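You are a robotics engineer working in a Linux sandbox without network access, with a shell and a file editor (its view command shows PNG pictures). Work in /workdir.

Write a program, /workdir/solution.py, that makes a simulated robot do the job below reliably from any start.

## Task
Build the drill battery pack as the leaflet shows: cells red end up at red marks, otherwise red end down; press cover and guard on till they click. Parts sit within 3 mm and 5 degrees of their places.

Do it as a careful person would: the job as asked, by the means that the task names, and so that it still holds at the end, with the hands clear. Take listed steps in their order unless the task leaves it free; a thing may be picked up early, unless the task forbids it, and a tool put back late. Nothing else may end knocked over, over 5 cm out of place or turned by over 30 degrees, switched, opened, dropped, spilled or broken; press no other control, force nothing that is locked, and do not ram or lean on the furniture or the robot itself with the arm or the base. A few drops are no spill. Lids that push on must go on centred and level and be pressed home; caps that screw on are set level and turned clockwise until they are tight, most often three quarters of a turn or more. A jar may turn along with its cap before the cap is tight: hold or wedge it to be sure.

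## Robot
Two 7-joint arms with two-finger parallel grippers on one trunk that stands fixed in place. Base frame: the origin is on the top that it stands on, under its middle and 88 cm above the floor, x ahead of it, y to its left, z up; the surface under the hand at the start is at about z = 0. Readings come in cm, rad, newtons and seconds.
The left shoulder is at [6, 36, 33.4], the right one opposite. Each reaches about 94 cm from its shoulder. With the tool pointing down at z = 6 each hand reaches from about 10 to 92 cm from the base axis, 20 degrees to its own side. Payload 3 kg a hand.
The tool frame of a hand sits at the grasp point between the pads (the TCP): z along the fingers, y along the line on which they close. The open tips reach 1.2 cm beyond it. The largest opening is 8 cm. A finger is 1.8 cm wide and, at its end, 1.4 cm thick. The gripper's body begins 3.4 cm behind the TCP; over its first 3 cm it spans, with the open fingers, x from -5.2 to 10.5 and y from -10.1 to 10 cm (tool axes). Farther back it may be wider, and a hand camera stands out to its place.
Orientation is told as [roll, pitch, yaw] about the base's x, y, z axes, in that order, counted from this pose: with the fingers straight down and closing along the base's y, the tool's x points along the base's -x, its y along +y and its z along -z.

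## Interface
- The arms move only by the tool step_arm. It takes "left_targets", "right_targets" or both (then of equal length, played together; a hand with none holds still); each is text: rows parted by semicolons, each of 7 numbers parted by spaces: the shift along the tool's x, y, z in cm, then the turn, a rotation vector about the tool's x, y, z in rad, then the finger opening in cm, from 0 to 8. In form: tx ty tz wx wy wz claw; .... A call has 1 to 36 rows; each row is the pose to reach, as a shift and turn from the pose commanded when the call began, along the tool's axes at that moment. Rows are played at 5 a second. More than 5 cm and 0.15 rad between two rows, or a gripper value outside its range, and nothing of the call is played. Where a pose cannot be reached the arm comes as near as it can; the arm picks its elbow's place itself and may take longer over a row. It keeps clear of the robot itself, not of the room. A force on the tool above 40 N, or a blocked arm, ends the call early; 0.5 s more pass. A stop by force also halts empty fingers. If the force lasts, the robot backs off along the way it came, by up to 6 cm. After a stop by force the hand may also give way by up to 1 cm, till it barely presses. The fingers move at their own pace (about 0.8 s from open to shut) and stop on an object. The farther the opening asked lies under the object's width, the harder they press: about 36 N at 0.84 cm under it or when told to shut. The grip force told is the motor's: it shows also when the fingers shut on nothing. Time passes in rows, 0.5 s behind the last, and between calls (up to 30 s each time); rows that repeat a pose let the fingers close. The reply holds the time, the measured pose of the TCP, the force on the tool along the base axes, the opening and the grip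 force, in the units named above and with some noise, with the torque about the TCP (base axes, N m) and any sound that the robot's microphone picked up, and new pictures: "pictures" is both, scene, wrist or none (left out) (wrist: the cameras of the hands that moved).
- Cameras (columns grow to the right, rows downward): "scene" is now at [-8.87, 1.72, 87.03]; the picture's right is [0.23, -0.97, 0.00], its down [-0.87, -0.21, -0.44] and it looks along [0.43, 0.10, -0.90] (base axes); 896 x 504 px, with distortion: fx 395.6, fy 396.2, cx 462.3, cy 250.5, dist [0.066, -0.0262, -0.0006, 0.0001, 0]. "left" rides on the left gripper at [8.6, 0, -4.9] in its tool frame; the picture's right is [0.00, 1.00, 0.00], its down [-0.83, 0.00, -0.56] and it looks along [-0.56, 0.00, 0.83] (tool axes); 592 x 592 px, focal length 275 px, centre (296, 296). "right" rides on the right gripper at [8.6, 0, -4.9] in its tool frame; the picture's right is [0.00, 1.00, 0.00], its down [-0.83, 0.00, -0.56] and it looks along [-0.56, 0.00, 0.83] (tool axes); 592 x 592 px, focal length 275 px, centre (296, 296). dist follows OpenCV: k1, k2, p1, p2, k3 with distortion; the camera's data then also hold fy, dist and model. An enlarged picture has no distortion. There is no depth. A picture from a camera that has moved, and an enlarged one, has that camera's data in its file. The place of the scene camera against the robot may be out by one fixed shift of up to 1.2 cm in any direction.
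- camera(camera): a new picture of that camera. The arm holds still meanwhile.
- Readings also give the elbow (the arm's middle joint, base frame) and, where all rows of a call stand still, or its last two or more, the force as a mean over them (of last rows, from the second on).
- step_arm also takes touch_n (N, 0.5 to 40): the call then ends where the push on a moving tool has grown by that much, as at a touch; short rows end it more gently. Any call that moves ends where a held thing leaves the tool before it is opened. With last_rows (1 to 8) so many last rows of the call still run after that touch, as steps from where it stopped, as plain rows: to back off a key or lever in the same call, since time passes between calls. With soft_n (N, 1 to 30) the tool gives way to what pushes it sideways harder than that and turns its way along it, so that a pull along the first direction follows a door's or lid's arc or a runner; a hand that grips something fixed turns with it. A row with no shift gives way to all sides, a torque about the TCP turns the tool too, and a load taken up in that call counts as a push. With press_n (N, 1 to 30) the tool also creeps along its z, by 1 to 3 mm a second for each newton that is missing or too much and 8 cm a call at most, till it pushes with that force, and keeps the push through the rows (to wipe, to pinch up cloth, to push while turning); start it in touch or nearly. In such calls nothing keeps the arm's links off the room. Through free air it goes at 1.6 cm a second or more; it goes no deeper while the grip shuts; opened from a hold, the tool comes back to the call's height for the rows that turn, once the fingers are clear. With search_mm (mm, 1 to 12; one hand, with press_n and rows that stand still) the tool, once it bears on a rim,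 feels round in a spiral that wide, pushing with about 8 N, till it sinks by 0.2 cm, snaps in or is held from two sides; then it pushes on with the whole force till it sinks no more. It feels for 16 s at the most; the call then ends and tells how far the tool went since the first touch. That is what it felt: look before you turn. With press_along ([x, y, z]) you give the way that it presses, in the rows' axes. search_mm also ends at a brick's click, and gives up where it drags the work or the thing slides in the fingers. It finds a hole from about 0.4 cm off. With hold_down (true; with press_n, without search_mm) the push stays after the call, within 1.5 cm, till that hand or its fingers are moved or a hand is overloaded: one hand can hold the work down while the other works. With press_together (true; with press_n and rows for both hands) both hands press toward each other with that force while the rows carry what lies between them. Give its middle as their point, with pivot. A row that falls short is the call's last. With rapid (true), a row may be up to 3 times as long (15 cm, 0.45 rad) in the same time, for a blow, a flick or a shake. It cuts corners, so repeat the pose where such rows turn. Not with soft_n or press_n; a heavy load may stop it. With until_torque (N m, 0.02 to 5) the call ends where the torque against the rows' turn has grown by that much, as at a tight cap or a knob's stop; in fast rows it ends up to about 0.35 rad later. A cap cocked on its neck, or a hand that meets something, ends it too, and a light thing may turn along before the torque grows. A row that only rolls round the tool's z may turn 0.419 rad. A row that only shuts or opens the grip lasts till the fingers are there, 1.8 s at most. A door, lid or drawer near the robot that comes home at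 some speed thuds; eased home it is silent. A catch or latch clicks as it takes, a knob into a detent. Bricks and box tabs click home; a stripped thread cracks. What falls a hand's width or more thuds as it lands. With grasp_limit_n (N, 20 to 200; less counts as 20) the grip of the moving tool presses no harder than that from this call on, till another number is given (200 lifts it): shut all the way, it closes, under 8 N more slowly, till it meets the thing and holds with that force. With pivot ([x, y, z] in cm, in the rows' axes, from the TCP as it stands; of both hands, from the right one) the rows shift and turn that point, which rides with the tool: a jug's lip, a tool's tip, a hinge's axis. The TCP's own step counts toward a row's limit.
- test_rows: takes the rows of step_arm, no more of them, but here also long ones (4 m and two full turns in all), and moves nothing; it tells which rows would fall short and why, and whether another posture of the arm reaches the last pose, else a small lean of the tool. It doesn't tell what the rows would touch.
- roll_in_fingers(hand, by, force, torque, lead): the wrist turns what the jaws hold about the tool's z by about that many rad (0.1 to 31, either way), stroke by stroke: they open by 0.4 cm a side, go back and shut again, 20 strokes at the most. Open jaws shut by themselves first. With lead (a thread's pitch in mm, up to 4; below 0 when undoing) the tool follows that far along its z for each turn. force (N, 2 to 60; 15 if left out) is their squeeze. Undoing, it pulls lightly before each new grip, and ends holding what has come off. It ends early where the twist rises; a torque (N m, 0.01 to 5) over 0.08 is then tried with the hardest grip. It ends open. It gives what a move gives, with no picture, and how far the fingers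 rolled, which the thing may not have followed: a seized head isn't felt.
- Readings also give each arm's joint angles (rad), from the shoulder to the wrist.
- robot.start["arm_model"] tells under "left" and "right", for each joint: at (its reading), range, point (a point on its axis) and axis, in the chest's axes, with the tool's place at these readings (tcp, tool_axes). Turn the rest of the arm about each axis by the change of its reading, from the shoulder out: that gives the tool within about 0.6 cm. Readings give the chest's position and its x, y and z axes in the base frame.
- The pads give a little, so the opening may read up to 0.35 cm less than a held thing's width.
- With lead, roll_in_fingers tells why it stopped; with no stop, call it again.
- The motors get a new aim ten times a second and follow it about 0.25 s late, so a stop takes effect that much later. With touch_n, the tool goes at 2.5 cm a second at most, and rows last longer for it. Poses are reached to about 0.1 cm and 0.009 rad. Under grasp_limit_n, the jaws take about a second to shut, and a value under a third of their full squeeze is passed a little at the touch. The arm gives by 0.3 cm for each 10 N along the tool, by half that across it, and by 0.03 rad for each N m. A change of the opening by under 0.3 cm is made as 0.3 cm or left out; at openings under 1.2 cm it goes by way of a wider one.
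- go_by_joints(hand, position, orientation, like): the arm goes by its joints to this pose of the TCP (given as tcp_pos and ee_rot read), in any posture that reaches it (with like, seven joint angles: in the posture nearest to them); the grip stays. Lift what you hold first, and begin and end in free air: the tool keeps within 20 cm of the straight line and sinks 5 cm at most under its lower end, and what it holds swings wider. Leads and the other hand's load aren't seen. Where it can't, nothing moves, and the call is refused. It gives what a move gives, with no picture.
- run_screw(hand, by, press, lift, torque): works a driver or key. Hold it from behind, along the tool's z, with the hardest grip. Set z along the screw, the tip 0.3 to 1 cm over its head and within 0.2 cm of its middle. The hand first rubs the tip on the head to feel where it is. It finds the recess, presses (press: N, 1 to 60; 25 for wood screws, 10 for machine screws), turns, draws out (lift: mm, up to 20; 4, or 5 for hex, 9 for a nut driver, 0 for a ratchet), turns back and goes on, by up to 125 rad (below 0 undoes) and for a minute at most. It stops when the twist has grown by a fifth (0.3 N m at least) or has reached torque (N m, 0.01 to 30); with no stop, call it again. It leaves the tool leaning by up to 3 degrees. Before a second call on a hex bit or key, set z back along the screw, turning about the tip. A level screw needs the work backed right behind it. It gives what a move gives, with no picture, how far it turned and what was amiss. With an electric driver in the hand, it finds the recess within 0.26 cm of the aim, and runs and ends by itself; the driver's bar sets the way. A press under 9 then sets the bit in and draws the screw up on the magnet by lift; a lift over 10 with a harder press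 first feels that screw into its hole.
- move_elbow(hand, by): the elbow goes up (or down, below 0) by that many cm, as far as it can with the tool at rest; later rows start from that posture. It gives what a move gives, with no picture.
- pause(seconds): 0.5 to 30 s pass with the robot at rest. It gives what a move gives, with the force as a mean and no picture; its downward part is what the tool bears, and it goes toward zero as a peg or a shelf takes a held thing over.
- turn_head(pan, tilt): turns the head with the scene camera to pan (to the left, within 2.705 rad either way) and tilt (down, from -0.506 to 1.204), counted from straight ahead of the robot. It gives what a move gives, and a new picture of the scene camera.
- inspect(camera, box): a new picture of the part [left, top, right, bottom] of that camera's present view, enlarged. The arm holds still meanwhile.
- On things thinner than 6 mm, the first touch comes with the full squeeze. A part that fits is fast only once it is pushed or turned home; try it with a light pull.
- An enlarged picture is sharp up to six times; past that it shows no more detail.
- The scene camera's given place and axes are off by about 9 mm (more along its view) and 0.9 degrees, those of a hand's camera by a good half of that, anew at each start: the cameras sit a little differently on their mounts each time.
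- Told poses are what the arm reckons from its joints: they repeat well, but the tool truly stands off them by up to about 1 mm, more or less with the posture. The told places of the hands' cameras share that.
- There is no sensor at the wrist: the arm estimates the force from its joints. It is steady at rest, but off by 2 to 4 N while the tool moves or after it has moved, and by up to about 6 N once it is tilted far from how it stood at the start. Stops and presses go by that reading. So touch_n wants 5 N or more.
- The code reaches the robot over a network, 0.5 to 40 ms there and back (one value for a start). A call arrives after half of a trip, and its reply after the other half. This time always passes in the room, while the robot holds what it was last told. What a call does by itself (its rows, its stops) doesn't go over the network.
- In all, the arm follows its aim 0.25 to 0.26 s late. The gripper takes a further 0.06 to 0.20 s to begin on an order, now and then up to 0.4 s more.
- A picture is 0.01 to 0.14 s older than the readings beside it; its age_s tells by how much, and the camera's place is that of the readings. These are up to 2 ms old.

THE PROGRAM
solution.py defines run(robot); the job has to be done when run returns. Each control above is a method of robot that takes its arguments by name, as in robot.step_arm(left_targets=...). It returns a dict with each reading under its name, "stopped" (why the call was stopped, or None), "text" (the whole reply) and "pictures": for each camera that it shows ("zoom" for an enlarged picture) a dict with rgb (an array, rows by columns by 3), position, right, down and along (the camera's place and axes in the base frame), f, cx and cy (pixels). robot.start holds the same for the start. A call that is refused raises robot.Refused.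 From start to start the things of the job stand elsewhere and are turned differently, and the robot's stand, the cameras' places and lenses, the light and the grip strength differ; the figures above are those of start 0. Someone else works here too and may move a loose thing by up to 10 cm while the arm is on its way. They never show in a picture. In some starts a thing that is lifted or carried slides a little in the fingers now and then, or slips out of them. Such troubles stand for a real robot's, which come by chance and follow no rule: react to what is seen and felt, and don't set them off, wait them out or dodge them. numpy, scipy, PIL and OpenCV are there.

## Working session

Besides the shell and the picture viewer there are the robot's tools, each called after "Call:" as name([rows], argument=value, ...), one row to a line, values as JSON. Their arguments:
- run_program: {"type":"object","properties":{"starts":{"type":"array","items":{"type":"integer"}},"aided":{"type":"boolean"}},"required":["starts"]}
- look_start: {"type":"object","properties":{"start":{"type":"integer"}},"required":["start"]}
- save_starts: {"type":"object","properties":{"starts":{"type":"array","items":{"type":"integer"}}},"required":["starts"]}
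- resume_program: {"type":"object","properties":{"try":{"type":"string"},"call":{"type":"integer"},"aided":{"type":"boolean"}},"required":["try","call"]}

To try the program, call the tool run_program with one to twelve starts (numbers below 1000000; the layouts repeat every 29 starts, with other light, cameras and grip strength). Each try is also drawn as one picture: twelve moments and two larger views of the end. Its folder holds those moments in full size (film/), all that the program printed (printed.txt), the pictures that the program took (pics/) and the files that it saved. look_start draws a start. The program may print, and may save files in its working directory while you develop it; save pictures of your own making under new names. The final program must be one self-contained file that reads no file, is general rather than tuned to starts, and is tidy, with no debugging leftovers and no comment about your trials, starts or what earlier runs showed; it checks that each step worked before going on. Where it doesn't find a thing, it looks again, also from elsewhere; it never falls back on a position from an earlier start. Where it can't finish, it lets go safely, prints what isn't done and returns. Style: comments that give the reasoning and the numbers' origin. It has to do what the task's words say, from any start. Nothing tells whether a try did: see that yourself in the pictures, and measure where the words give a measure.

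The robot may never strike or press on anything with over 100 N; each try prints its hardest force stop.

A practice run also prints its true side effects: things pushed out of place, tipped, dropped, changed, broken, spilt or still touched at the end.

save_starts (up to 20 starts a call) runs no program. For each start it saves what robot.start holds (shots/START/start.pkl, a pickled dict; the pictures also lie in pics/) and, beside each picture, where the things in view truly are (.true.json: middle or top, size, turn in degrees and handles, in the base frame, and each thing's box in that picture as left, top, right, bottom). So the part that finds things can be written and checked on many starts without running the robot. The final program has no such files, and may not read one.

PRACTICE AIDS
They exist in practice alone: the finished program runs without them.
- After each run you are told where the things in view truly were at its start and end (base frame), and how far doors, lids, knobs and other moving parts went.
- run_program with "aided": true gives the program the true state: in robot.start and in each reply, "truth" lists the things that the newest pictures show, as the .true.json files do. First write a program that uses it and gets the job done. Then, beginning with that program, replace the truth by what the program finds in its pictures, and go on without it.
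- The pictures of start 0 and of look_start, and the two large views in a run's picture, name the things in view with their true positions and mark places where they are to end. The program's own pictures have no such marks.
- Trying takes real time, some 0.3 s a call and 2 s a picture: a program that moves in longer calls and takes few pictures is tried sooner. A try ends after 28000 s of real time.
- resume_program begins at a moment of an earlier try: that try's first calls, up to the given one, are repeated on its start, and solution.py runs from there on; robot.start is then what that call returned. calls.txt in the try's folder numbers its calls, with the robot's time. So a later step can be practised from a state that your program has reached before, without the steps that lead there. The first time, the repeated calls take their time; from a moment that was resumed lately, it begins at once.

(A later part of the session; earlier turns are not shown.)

View /workdir/tmp/m0.png

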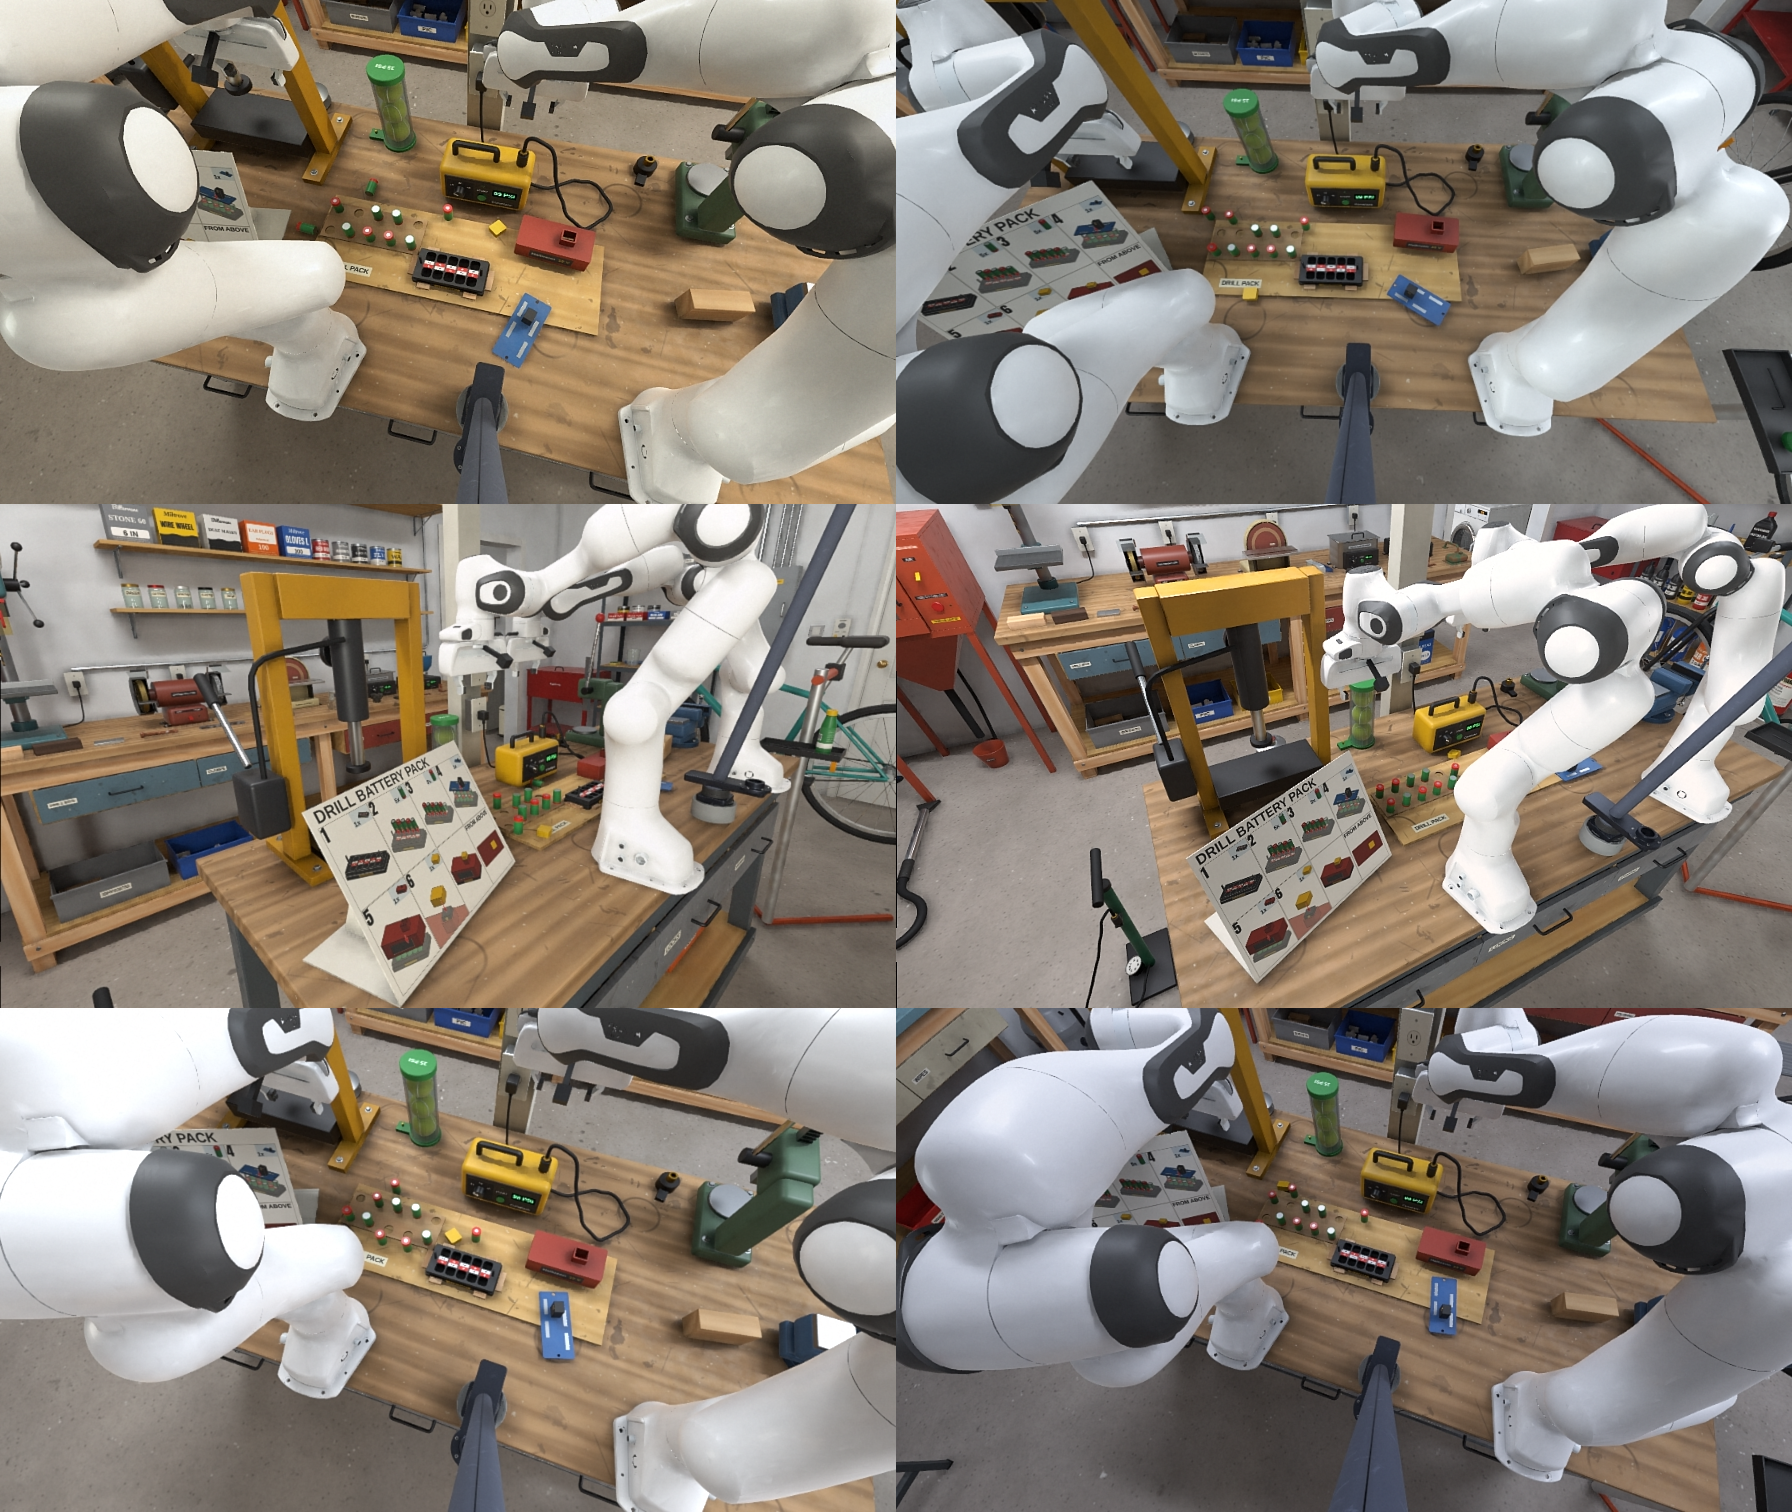

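```bash
cd /workdir && python3 -c "
import json,pickle
for s in range(4,29):
    th={}
    for c in ['scene','left','right']:
        for t in json.load(open(f'shots/{s}/pics/000_{c}.true.json'))['things']:
            th[(t['name'],tuple(t.get('centre',t.get('top',[0]))))]=t
    d=pickle.load(open(f'shots/{s}/start.pkl','rb'))
    print('==',s,d['left_tcp_pos'],d['right_tcp_pos'],d.get('head pan, tilt'), d['pictures']['scene']['position'])
    cells=[t for t in th.values() if t['name']=='pack cell']
    print('  cells',len(cells),' '.join('(%.1f,%.1f,%.1f t%d%s)'%(*t['centre'],t['tilt'],' y%d'%t['yaw'] if t['tilt'] not in (0,180) else '') for t in cells if not (abs(t['centre'][0]-32.3)<.05 or abs(t['centre'][0]-38.5)<.05) or t['tilt'] not in (0,180)), 'up:',sum(t['tilt']==0 for t in cells),'down:',sum(t['tilt']==180 for t in cells))
    print('  ',' | '.join('%s %s y%s t%s'%(t['name'],t.get('centre'),t.get('yaw'),t.get('tilt')) for t in th.values() if t['name']!='pack cell' and 'chuck' not in t['name'] and 'plug' not in t['name'] and 'ball' not in t['name']))
"
```

```text
== 4 [37.53, 50.63, 32.25] [53.4, 2.74, 35.97] [0.323, 1.134] [-9.24  2.26 86.86]
  cells 10 (28.8,34.6,3.1 t0) (29.0,28.0,3.1 t0) (44.3,37.3,2.2 t0) (37.0,12.9,3.1 t0) up: 6 down: 4
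   link plate [22.1, -10.9, 3.2] y17.0 t0 | pack cover [37.4, -9.2, 4.5] y-90.0 t0 | contact guard [35.4, 18.3, 1.7] y53.0 t0 | hydraulic press ram [57.0, 72.0, 26.8] yNone tNone
== 5 [33.12, 50.15, 36.16] [57.89, 1.06, 28.46] [0.323, 1.129] [-9.14  2.3  86.73]
  cells 10 (28.2,44.2,3.1 t0) (42.6,40.1,3.1 t0) (41.0,16.9,3.1 t0) up: 6 down: 4
   link plate [22.6, -11.1, 3.2] y-169.0 t0 | pack cover [37.4, -9.2, 4.5] y-90.0 t0 | contact guard [44.6, 44.6, 1.2] y-77.0 t21 | tire inflator [53.8, 10.0, 8.2] y-90.0 t0
== 6 [39.88, 54.14, 26.23] [53.65, 8.19, 33.3] None [-84.59 105.14  69.19]
  cells 10 (29.2,46.1,3.1 t0) (42.2,46.5,3.1 t0) (37.9,17.4,3.1 t0) up: 6 down: 4
   link plate [19.9, -6.7, 3.1] y87.0 t13 | pack cover [40.3, -11.3, 4.5] y88.0 t0 | contact guard [42.9, 20.7, 1.7] y87.0 t0 | hydraulic press ram [57.0, 72.0, 26.8] yNone tNone
== 7 [39.23, 54.78, 33.85] [50.61, 10.1, 31.6] [-0.134, 1.133] [-8.93 -0.96 86.86]
  cells 10 (46.0,19.5,1.1 t90 y93) up: 5 down: 4
   link plate [20.0, -15.0, 3.1] y158.0 t6 | pack cover [39.0, -17.6, 4.5] y92.0 t0 | contact guard [24.2, 17.0, 1.7] y2.0 t0 | hydraulic press ram [57.0, 62.0, 26.8] yNone tNone
== 8 [44.0, 52.96, 36.09] [60.88, 8.77, 32.11] [0.272, 1.138] [-9.18  1.9  86.82]
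  cells 10 (28.9,46.5,1.1 t90 y1) (28.5,26.4,3.1 t0) (38.9,44.2,2.2 t0) (46.6,36.6,1.1 t90 y-90) (37.4,13.2,3.1 t0) up: 4 down: 4
   link plate [22.2, -16.4, 3.2] y140.0 t0 | pack cover [37.4, -14.2, 4.5] y-90.0 t0 | contact guard [27.7, -3.7, 1.7] y-178.0 t0 | hydraulic press ram [57.0, 67.0, 26.8] yNone tNone
== 9 [46.07, 48.6, 36.05] [48.43, 2.35, 30.38] [0.103, 1.157] [-9.14  0.72 86.7 ]
  cells 10 (38.0,51.5,1.1 t90 y176) (34.9,18.9,3.1 t0) up: 5 down: 4
   link plate [20.5, -10.9, 3.2] y-122.0 t8 | pack cover [37.4, -9.2, 4.5] y-90.0 t0 | contact guard [43.8, 39.3, 1.3] y-91.0 t27 | tire inflator [53.8, 10.0, 8.2] y-90.0 t0
== 10 [46.85, 48.14, 34.28] [48.39, 3.49, 30.03] [0.033, 1.126] [-8.8   0.23 86.92]
  cells 10 (30.9,41.5,1.1 t90 y-1) (28.7,23.4,3.1 t0) (29.1,18.0,3.1 t0) (41.6,35.7,3.1 t0) (41.9,31.4,3.1 t0) (46.0,13.5,1.1 t90 y90) up: 4 down: 4
   link plate [23.9, -11.7, 3.2] y10.0 t0 | pack cover [40.2, -22.4, 4.5] y96.0 t0 | contact guard [41.9, -7.6, 1.7] y-86.0 t0 | hydraulic press ram [57.0, 62.0, 26.8] yNone tNone
== 11 [41.96, 54.74, 25.85] [52.63, 5.04, 33.67] [0.173, 1.131] [-8.96  1.22 86.88]
  cells 10 (34.5,46.8,1.1 t90 y-3) (28.6,30.5,3.1 t0) (36.1,11.6,3.1 t0) up: 5 down: 4
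   link plate [23.8, -11.6, 3.2] y-107.0 t0 | pack cover [37.3, -13.3, 4.5] y98.0 t0 | contact guard [35.8, 0.7, 1.7] y-9.0 t0 | hydraulic press ram [57.0, 67.0, 26.8] yNone tNone
== 12 [30.91, 43.56, 32.08] [48.52, 1.27, 32.97] None [-48.73 100.54  57.65]
  cells 10 (28.7,34.5,3.1 t0) (46.3,41.4,1.1 t90 y-90) (41.9,16.5,3.1 t0) up: 5 down: 4
   link plate [19.6, -7.4, 3.2] y-25.0 t0 | pack cover [37.4, -9.2, 4.5] y-90.0 t0 | contact guard [36.3, 18.7, 1.7] y-110.0 t0 | tire inflator [53.8, 10.0, 8.2] y-90.0 t0
== 13 [43.81, 50.95, 26.68] [55.46, 7.74, 30.03] None [-54.68  93.41  52.91]
  cells 10 (30.2,51.2,1.1 t90 y0) (36.8,51.5,1.1 t90 y-1) (44.2,40.6,2.2 t0) up: 4 down: 4
   link plate [23.5, -11.9, 3.2] y136.0 t0 | pack cover [37.4, -9.2, 4.5] y-90.0 t0 | contact guard [42.9, 17.2, 1.7] y-65.0 t0 | tire inflator [53.8, 10.0, 8.2] y-90.0 t0
== 14 [36.06, 45.42, 29.87] [55.36, 0.04, 31.76] None [-105.97  138.18   93.45]
  cells 10 (28.7,49.4,2.2 t0) (28.6,33.6,3.1 t0) (35.5,48.9,2.2 t0) (46.2,42.5,1.1 t90 y88) (40.4,18.5,3.1 t0) up: 5 down: 4
   link plate [19.4, -11.0, 3.0] y-26.0 t5 | pack cover [37.4, -9.2, 4.5] y-90.0 t0 | contact guard [20.3, 29.8, 1.6] y32.0 t24 | tire inflator [53.8, 10.0, 8.2] y-90.0 t0
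== 15 [37.04, 56.04, 29.02] [56.08, 4.88, 33.18] None [-38.35  98.88  82.4 ]
  cells 10 (29.2,43.8,3.1 t0) (46.3,41.7,1.1 t90 y-91) (35.5,13.6,3.1 t0) up: 5 down: 4
   link plate [21.9, -7.9, 3.2] y114.0 t0 | pack cover [36.1, -11.3, 4.5] y-87.0 t0 | contact guard [22.8, 27.6, 1.7] y-75.0 t0 | hydraulic press ram [57.0, 72.0, 26.8] yNone tNone
== 16 [43.96, 53.35, 30.16] [54.99, 10.51, 35.66] None [-93.16 157.22  86.63]
  cells 10 (30.3,49.4,2.2 t0) (39.9,16.2,3.1 t0) up: 6 down: 4
   link plate [22.5, -16.1, 3.2] y126.0 t0 | pack cover [37.4, -9.2, 4.5] y-90.0 t0 | contact guard [23.2, 0.3, 1.7] y170.0 t0 | hydraulic press ram [57.0, 72.0, 26.8] yNone tNone
== 17 [38.89, 46.42, 28.91] [62.17, 2.91, 28.42] [0.332, 1.131] [-9.25  2.33 86.88]
  cells 10 (28.2,46.5,3.1 t0) (28.3,34.0,3.1 t0) (29.0,29.5,3.1 t0) (41.8,43.5,3.1 t0) (44.5,38.9,2.2 t0) (35.7,16.5,3.1 t0) up: 6 down: 4
   link plate [22.7, -7.6, 3.2] y167.0 t0 | pack cover [37.4, -9.2, 4.5] y-90.0 t0 | contact guard [36.6, 5.9, 1.7] y156.0 t0 | tire inflator [53.8, 10.0, 8.2] y-90.0 t0
== 18 [30.73, 41.87, 33.73] [48.45, 2.51, 25.87] None [-89.6  154.86  87.49]
  cells 10 (28.6,39.7,3.1 t0) (28.6,27.8,3.1 t0) (41.9,40.1,3.1 t0) (46.5,32.8,1.1 t90 y90) (40.6,11.3,3.1 t0) up: 5 down: 4
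   link plate [24.2, -12.8, 3.2] y54.0 t0 | pack cover [37.4, -14.2, 4.5] y-90.0 t0 | contact guard [22.4, 32.2, 1.7] y-159.0 t0 | tire inflator [53.8, 5.0, 8.2] y-90.0 t0 | tire inflator start button [47.9, 5.0, 4.8] yNone tNone
== 19 [32.44, 48.44, 29.76] [51.19, 6.93, 31.33] None [-49.88 102.64  46.38]
  cells 10 (36.6,51.9,1.1 t90 y-178) (44.3,39.2,2.2 t0) (35.0,17.2,3.1 t0) up: 5 down: 4
   link plate [22.5, -12.3, 3.2] y119.0 t0 | pack cover [37.9, -5.4, 4.5] y93.0 t0 | contact guard [22.3, 37.1, 1.7] y123.0 t0 | tire inflator [53.8, 10.0, 8.2] y-90.0 t0
== 20 [47.04, 51.66, 34.32] [48.44, 3.14, 26.17] None [-36.01  88.63  94.71]
  cells 10 (29.3,35.7,3.1 t0) (37.3,49.0,2.2 t0) (46.3,40.8,1.1 t90 y91) (46.2,23.8,1.1 t90 y-90) up: 4 down: 4
   link plate [21.6, -9.7, 3.2] y-34.0 t0 | pack cover [37.4, -9.2, 4.5] y-90.0 t0 | contact guard [44.4, 14.9, 1.3] y-33.0 t15 | tire inflator [53.8, 10.0, 8.2] y-90.0 t0 | tire inflator start button [47.9, 10.0, 4.8] yNone tNone
== 21 [40.86, 50.81, 25.7] [55.71, 5.46, 30.01] None [-46.44 104.27  55.01]
  cells 10 (28.7,45.6,3.1 t0) (28.3,26.2,3.1 t0) (37.0,49.4,2.2 t0) up: 6 down: 4
   link plate [26.0, -9.2, 3.2] y-90.0 t0 | pack cover [37.4, -9.2, 4.5] y-90.0 t0 | contact guard [36.2, 12.9, 1.7] y-75.0 t0 | tire inflator [53.8, 10.0, 8.2] y-90.0 t0
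== 22 [38.61, 53.88, 26.85] [54.87, 11.06, 36.0] [0.195, 1.15] [-9.17  1.35 86.74]
  cells 10 (36.0,49.3,2.2 t0) (35.0,16.8,3.1 t0) up: 6 down: 4
   link plate [23.7, -4.5, 3.2] y33.0 t0 | pack cover [37.4, -9.2, 4.5] y-90.0 t0 | contact guard [42.7, 8.7, 1.7] y60.0 t0 | hydraulic press ram [57.0, 72.0, 26.8] yNone tNone
== 23 [46.14, 48.86, 33.28] [48.04, 6.87, 34.47] None [ 43.44 146.07  47.71]
  cells 10 (29.7,49.2,2.2 t0) (28.4,31.0,3.1 t0) (36.1,49.3,2.2 t0) (44.2,20.8,2.2 t0) up: 6 down: 4
   link plate [19.8, -11.2, 3.1] y-140.0 t6 | pack cover [39.0, -5.6, 4.5] y-78.0 t0 | contact guard [41.1, 13.9, 1.7] y110.0 t0 | hydraulic press ram [57.0, 72.0, 26.8] yNone tNone
== 24 [45.34, 51.31, 36.07] [52.24, -2.57, 26.34] [0.199, 1.07] [-8.44  1.52 87.34]
  cells 10 (38.3,39.4,2.2 t0) (44.4,28.8,2.2 t0) (42.8,13.9,3.1 t0) up: 6 down: 4
   link plate [22.1, -15.5, 3.2] y-167.0 t0 | pack cover [38.7, -19.2, 4.5] y103.0 t0 | contact guard [35.6, 2.2, 1.7] y140.0 t0 | hydraulic press ram [57.0, 62.0, 26.8] yNone tNone
== 25 [40.82, 49.19, 36.04] [47.81, 8.36, 26.42] [0.045, 1.051] [-8.14  0.35 87.48]
  cells 10 (36.7,48.7,2.2 t0) (38.4,17.6,3.1 t0) up: 6 down: 4
   link plate [21.0, -11.4, 3.2] y-132.0 t7 | pack cover [37.4, -9.2, 4.5] y-90.0 t0 | contact guard [35.7, 8.8, 1.7] y-61.0 t0 | tire inflator [53.8, 10.0, 8.2] y-90.0 t0 | tire inflator pressure dial [47.2, 15.5, 6.0] yNone tNone
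== 26 [38.04, 51.55, 33.43] [55.23, 9.28, 34.69] None [-67.58 105.77 105.52]
  cells 10 (42.9,45.3,3.1 t0) (44.4,35.6,2.2 t0) (45.3,15.3,1.1 t90 y-86) up: 5 down: 4
   link plate [21.9, -6.7, 3.2] y-153.0 t0 | pack cover [37.4, -17.1, 4.5] y101.0 t0 | contact guard [23.5, 26.4, 1.7] y68.0 t0 | tire inflator [53.8, 10.0, 8.2] y-90.0 t0
== 27 [42.41, 51.67, 35.42] [52.76, 3.67, 30.68] None [-38.58  97.85  82.49]
  cells 10 (41.5,39.5,3.1 t0) (40.0,17.1,3.1 t0) up: 6 down: 4
   link plate [19.2, -7.8, 3.0] y-43.0 t6 | pack cover [37.4, -9.2, 4.5] y-90.0 t0 | contact guard [19.3, 28.2, 1.2] y86.0 t21 | tire inflator [53.8, 10.0, 8.2] y-90.0 t0
== 28 [40.74, 53.42, 29.9] [52.62, 0.67, 29.12] [0.229, 1.157] [-9.28  1.56 86.7 ]
  cells 10 (39.9,20.9,3.1 t0) up: 6 down: 4
   link plate [18.6, -10.6, 3.0] y33.0 t5 | pack cover [37.4, -9.2, 4.5] y-90.0 t0 | contact guard [20.2, 31.2, 1.5] y29.0 t23 | tire inflator [53.8, 10.0, 8.2] y-90.0 t0
```

View /workdir/tmp/m6.png

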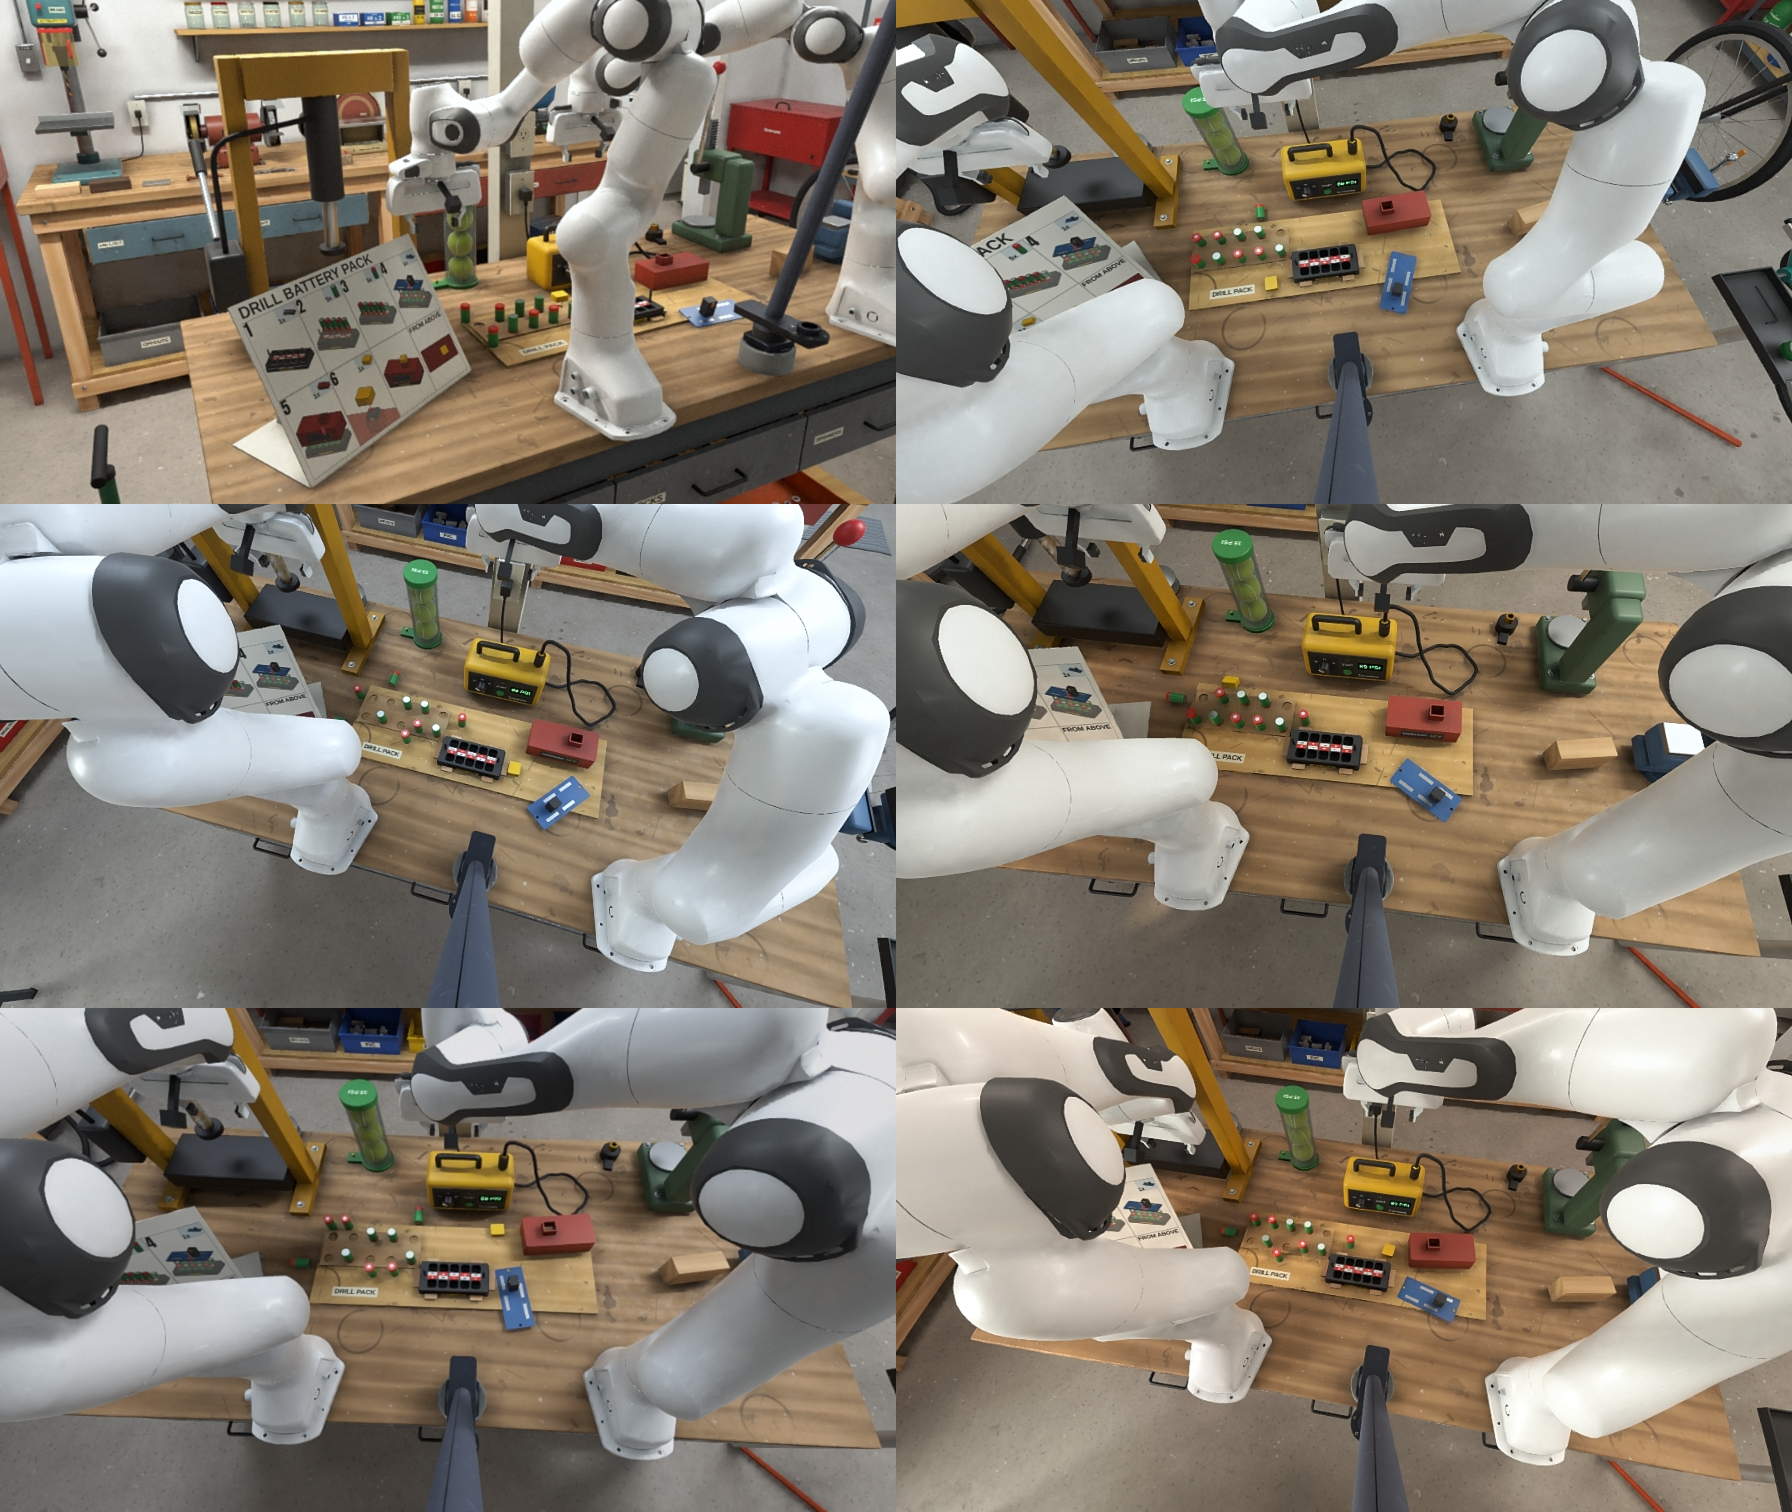

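```bash
cd /workdir && cat > lib0.py <<'EOF'
import numpy as np, pickle
from scipy.spatial.transform import Rotation as Rot
from PIL import Image
R0=np.diag([-1.,1,-1])
def Rz(a): return Rot.from_euler('z',a).as_matrix()
def Ry(a): return Rot.from_euler('y',a).as_matrix()
def Rx(a): return Rot.from_euler('x',a).as_matrix()
class Arms:
    def __init__(s,robot):
        s.r=robot; s.last=robot.start
        s.p={};s.R={};s.g={}
        for h in('left','right'):
            s.p[h]=np.array(robot.start[h+'_tcp_pos'],float)
            s.R[h]=Rot.from_euler('xyz',robot.start[h+'_ee_rot']).as_matrix()@R0
            s.g[h]=8.
        s.n=0
    def move(s,h,p=None,R=None,g=None,step=4.,hold=0,**kw):
        p=s.p[h] if p is None else np.array(p,float); R=s.R[h] if R is None else R
        g=s.g[h] if g is None else g
        d=s.R[h].T@(p-s.p[h]); w=Rot.from_matrix(s.R[h].T@R).as_rotvec()
        n=max(1,int(np.ceil(np.linalg.norm(d)/step)),int(np.ceil(np.linalg.norm(w)/.14)))
        rows=[[*(d*k/n),*(w*k/n),g] for k in range(1,n+1)]
        rows+=[rows[-1]]*hold
        r=s.r.step_arm(**{h+'_targets':';'.join(' '.join('%.4f'%v for v in x) for x in rows)},**kw)
        s.last=r; s.g[h]=g
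        if r['stopped']:
            print('STOP',r['stopped'])
            s.p[h]=np.array(r[h+'_tcp_pos'],float); s.R[h]=Rot.from_euler('xyz',r[h+'_ee_rot']).as_matrix()@R0
        else: s.p[h]=p; s.R[h]=R
        return r
    def save(s,name,pic):
        Image.fromarray(pic['rgb']).save(name+'.png'); pickle.dump(pic,open(name+'.pkl','wb'))
EOF
cat lib0.py > solution.py; cat >> solution.py <<'EOF'
def run(robot):
    A=Arms(robot)
    r=robot.inspect(camera='scene',box=[290,225,530,505]); A.save('leaf',r['pictures']['zoom']); print(r['text'])
    r=robot.inspect(camera='scene',box=[300,270,420,390]); A.save('leaf1',r['pictures']['zoom'])
    r=robot.inspect(camera='scene',box=[380,245,500,365]); A.save('leaf2',r['pictures']['zoom'])
    r=robot.inspect(camera='scene',box=[360,360,480,480]); A.save('leaf3',r['pictures']['zoom'])
    r=robot.inspect(camera='scene',box=[410,310,530,430]); A.save('leaf4',r['pictures']['zoom'])
    # right hand over the holder, camera straight down
    Rd=Ry(0.597)@R0
    A.move('right',[36,0,35],Rd)
    r=A.move('right',[25,7,18],Rd,pictures='both'); print(r['text']); A.save('holder',r['pictures']['right'])
    r=robot.inspect(camera='right',box=[196,196,396,396]); A.save('holderz',r['pictures']['zoom']); print({k:v for k,v in r['pictures']['zoom'].items() if k!='rgb'},r['pictures']['zoom']['rgb'].shape)
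    r=A.move('right',[30,7,14],R0,pictures='wrist'); A.save('holder2',r['pictures']['right'])
    r=A.move('right',[38,-9,20],R0,pictures='wrist'); A.save('cover',r['pictures']['right'])
    r=A.move('right',[26,-9,16],R0,pictures='wrist'); A.save('plate',r['pictures']['right'])
    r=A.move('left',[30,35,22],Rd,pictures='wrist'); A.save('tray',r['pictures']['left'])
EOF
```

```text
(no output)
```

Call:
run_program(starts=[2], aided=true)

```text
start 2: the program crashed; ended at 0 s after 1 calls; force stops 0; side effects: none; picture: runs/004_start2/film.png
truly, at the start (base frame, cm): pack cell middle [28.9, 45.4, 3.1], turned -98.0 degrees; pack cell middle [32.3, 39.6, 3.1], turned 90.0 degrees; pack cell middle [32.3, 34.4, 3.1], turned -90.0 degrees; pack cell middle [32.3, 29.2, 3.1], turned -90.0 degrees; pack cell middle [32.3, 24.0, 3.1], turned 90.0 degrees; pack cell middle [47.0, 45.9, 1.1], turned 90.0 degrees; pack cell middle [42.6, 37.9, 3.1], turned -40.0 degrees; pack cell middle [38.5, 34.4, 3.1], turned 90.0 degrees; pack cell middle [38.5, 29.2, 3.1], turned 90.0 degrees; pack cell middle [46.0, 14.9, 1.1], turned 89.0 degrees; link plate middle [22.2, -9.1, 3.2], turned -164.0 degrees; pack cover middle [37.4, -9.2, 4.5], turned -90.0 degrees; contact guard middle [23.9, 41.4, 1.7], turned 108.0 degrees; tire inflator plug middle [69.7, 15.0, 20.0], turned -90.0 degrees; tire inflator air chuck middle [54.0, 2.0, 14.3], turned -90.0 degrees; ball pressurizer cap middle [65.0, 37.0, 22.8], turned 90.0 degrees
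truly, at the end (base frame, cm): pack cell middle [28.9, 45.4, 3.1], turned -98.0 degrees; pack cell middle [32.3, 39.6, 3.1], turned 90.0 degrees; pack cell middle [32.3, 34.4, 3.1], turned -90.0 degrees; pack cell middle [32.3, 29.2, 3.1], turned -90.0 degrees; pack cell middle [32.3, 24.0, 3.1], turned 90.0 degrees; pack cell middle [47.0, 45.9, 1.1], turned 90.0 degrees; pack cell middle [42.6, 37.9, 3.1], turned -40.0 degrees; pack cell middle [38.5, 34.4, 3.1], turned 90.0 degrees; pack cell middle [38.5, 29.2, 3.1], turned 90.0 degrees; pack cell middle [46.0, 14.9, 1.1], turned 89.0 degrees; link plate middle [22.2, -9.1, 3.2], turned -164.0 degrees; pack cover middle [37.4, -9.2, 4.5], turned -90.0 degrees; contact guard middle [23.9, 41.4, 1.7], turned 108.0 degrees; tire inflator plug middle [69.7, 15.0, 20.0], turned -90.0 degrees; tire inflator air chuck middle [54.0, 2.0, 14.3], turned -90.0 degrees; ball pressurizer cap middle [65.0, 37.0, 22.8], turned 90.0 degrees
Traceback (most recent call last):
  File "solution.py", line 35, in run
    r=robot.inspect(camera='scene',box=[290,225,530,505]); A.save('leaf',r['pictures']['zoom']); print(r['text'])
Refused: 505 is not a number from 0 to 504
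```

```bash
cd /workdir && sed -i 's/290,225,530,505/290,225,530,504/' solution.py
```

```text
(no output)
```

Call:
run_program(starts=[2], aided=true)

```text
start 2: the program ran to its end; ended at 13 s after 12 calls; force stops 0; side effects: none; picture: runs/005_start2/film.png
truly, at the start (base frame, cm): pack cell middle [28.9, 45.4, 3.1], turned -98.0 degrees; pack cell middle [32.3, 39.6, 3.1], turned 90.0 degrees; pack cell middle [32.3, 34.4, 3.1], turned -90.0 degrees; pack cell middle [32.3, 29.2, 3.1], turned -90.0 degrees; pack cell middle [32.3, 24.0, 3.1], turned 90.0 degrees; pack cell middle [47.0, 45.9, 1.1], turned 90.0 degrees; pack cell middle [42.6, 37.9, 3.1], turned -40.0 degrees; pack cell middle [38.5, 34.4, 3.1], turned 90.0 degrees; pack cell middle [38.5, 29.2, 3.1], turned 90.0 degrees; pack cell middle [46.0, 14.9, 1.1], turned 89.0 degrees; link plate middle [22.2, -9.1, 3.2], turned -164.0 degrees; pack cover middle [37.4, -9.2, 4.5], turned -90.0 degrees; contact guard middle [23.9, 41.4, 1.7], turned 108.0 degrees; tire inflator plug middle [69.7, 15.0, 20.0], turned -90.0 degrees; tire inflator air chuck middle [54.0, 2.0, 14.3], turned -90.0 degrees; ball pressurizer cap middle [65.0, 37.0, 22.8], turned 90.0 degrees
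truly, at the end (base frame, cm): pack cell middle [28.9, 45.4, 3.1], turned -98.0 degrees; pack cell middle [32.3, 39.6, 3.1], turned 90.0 degrees; pack cell middle [32.3, 34.4, 3.1], turned -90.0 degrees; pack cell middle [32.3, 29.2, 3.1], turned -90.0 degrees; pack cell middle [32.3, 24.0, 3.1], turned 90.0 degrees; pack cell middle [47.0, 45.9, 1.1], turned 90.0 degrees; pack cell middle [42.6, 37.9, 3.1], turned -40.0 degrees; pack cell middle [38.5, 34.4, 3.1], turned 90.0 degrees; pack cell middle [38.5, 29.2, 3.1], turned 90.0 degrees; pack cell middle [46.0, 14.9, 1.1], turned 89.0 degrees; link plate middle [22.2, -9.1, 3.2], turned -164.0 degrees; pack cover middle [37.4, -9.2, 4.5], turned -90.0 degrees; contact guard middle [23.9, 41.4, 1.7], turned 108.0 degrees; battery case middle [27.8, 13.0, 3.8], turned -90.0 degrees; battery job board middle [31.8, 13.0, 0.8], turned -90.0 degrees; tire inflator hose middle [54.1, -10.4, 6.2]
truly, parts that move: hydraulic press ram slides from 0 (shut) to 70 (open) mm: 0 at the start, 0 to 0 on the way, 0 at the end; tire inflator pressure dial turns from 0 (shut) to 120 (open) degrees: 0 at the start, 0 to 0 on the way, 0 at the end; tire inflator start button slides from 0 (shut) to 4 (open) mm: -0 at the start, -0 to -0 on the way, -0 at the end
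1.84 times; it has an f, cx and cy of its own
time: 5.4
left_tcp_pos: [41.93, 46.89, 36.1]
left_ee_rot: [0.002, 0.0, -0.002]
left_contact_force: [-1.2, 0.1, -0.3]
left_torque: [-0.02, -0.15, 0.11]
left_opening: 8.0
left_grasp_force: 0.1
left_joint angles: [-0.281, -0.559, -0.012, 2.541, -0.009, 1.161, -0.288]
left_elbow: [-3.4, 33.4, 64.59]
right_tcp_pos: [25.01, 6.98, 18.04]
right_ee_rot: [0.0, 0.597, 0.002]
right_contact_force: [1.9, -0.7, 1.4]
right_torque: [-0.09, -0.01, 0.01]
right_opening: 8.0
right_grasp_force: 0.1
right_joint angles: [0.705, 0.192, 0.288, 2.253, 0.492, 1.105, 0.681]
right_elbow: [15.02, -25.3, 62.9]
right joints allow a turn about the tool's z of: [1.396, -4.363]
chest position: [0.0, -0.01, 33.4]
chest axes: [[1.0, 0.0, 0.0], [0.0, 1.0, 0.0], [0.0, 0.0, 1.0]]
{'position': array([20.53,  6.93, 26.87]), 'right': array([-1.e-04,  1.e+00, -3.e-04]), 'down': array([1.0e+00, 1.0e-04, 2.1e-03]), 'along': array([ 2.1e-03, -3.0e-04, -1.0e+00]), 'f': 812.8, 'cx': 296.0, 'cy': 296.0, 'age_s': 0.041} (592, 592, 3)
```

```bash
cd /workdir/runs/005_start2 && python3 -c "
from PIL import Image
ims=[Image.open(f'leaf{i}.png') for i in (1,2,3,4)]
print([i.size for i in ims])
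w,h=ims[0].size
W=Image.new('RGB',(2*w,2*h))
for i,m in enumerate(ims): W.paste(m,((i%2)*w,(i//2)*h))
W.save('../../tmp/a.png')
W=Image.new('RGB',(3*592,2*592))
for i,n in enumerate(['holder','holderz','holder2','cover','plate','tray']): W.paste(Image.open(n+'.png'),((i%3)*592,(i//3)*592))
W.save('../../tmp/b.png')
"
```

```text
[(896, 506), (896, 506), (896, 506), (896, 506)]
```

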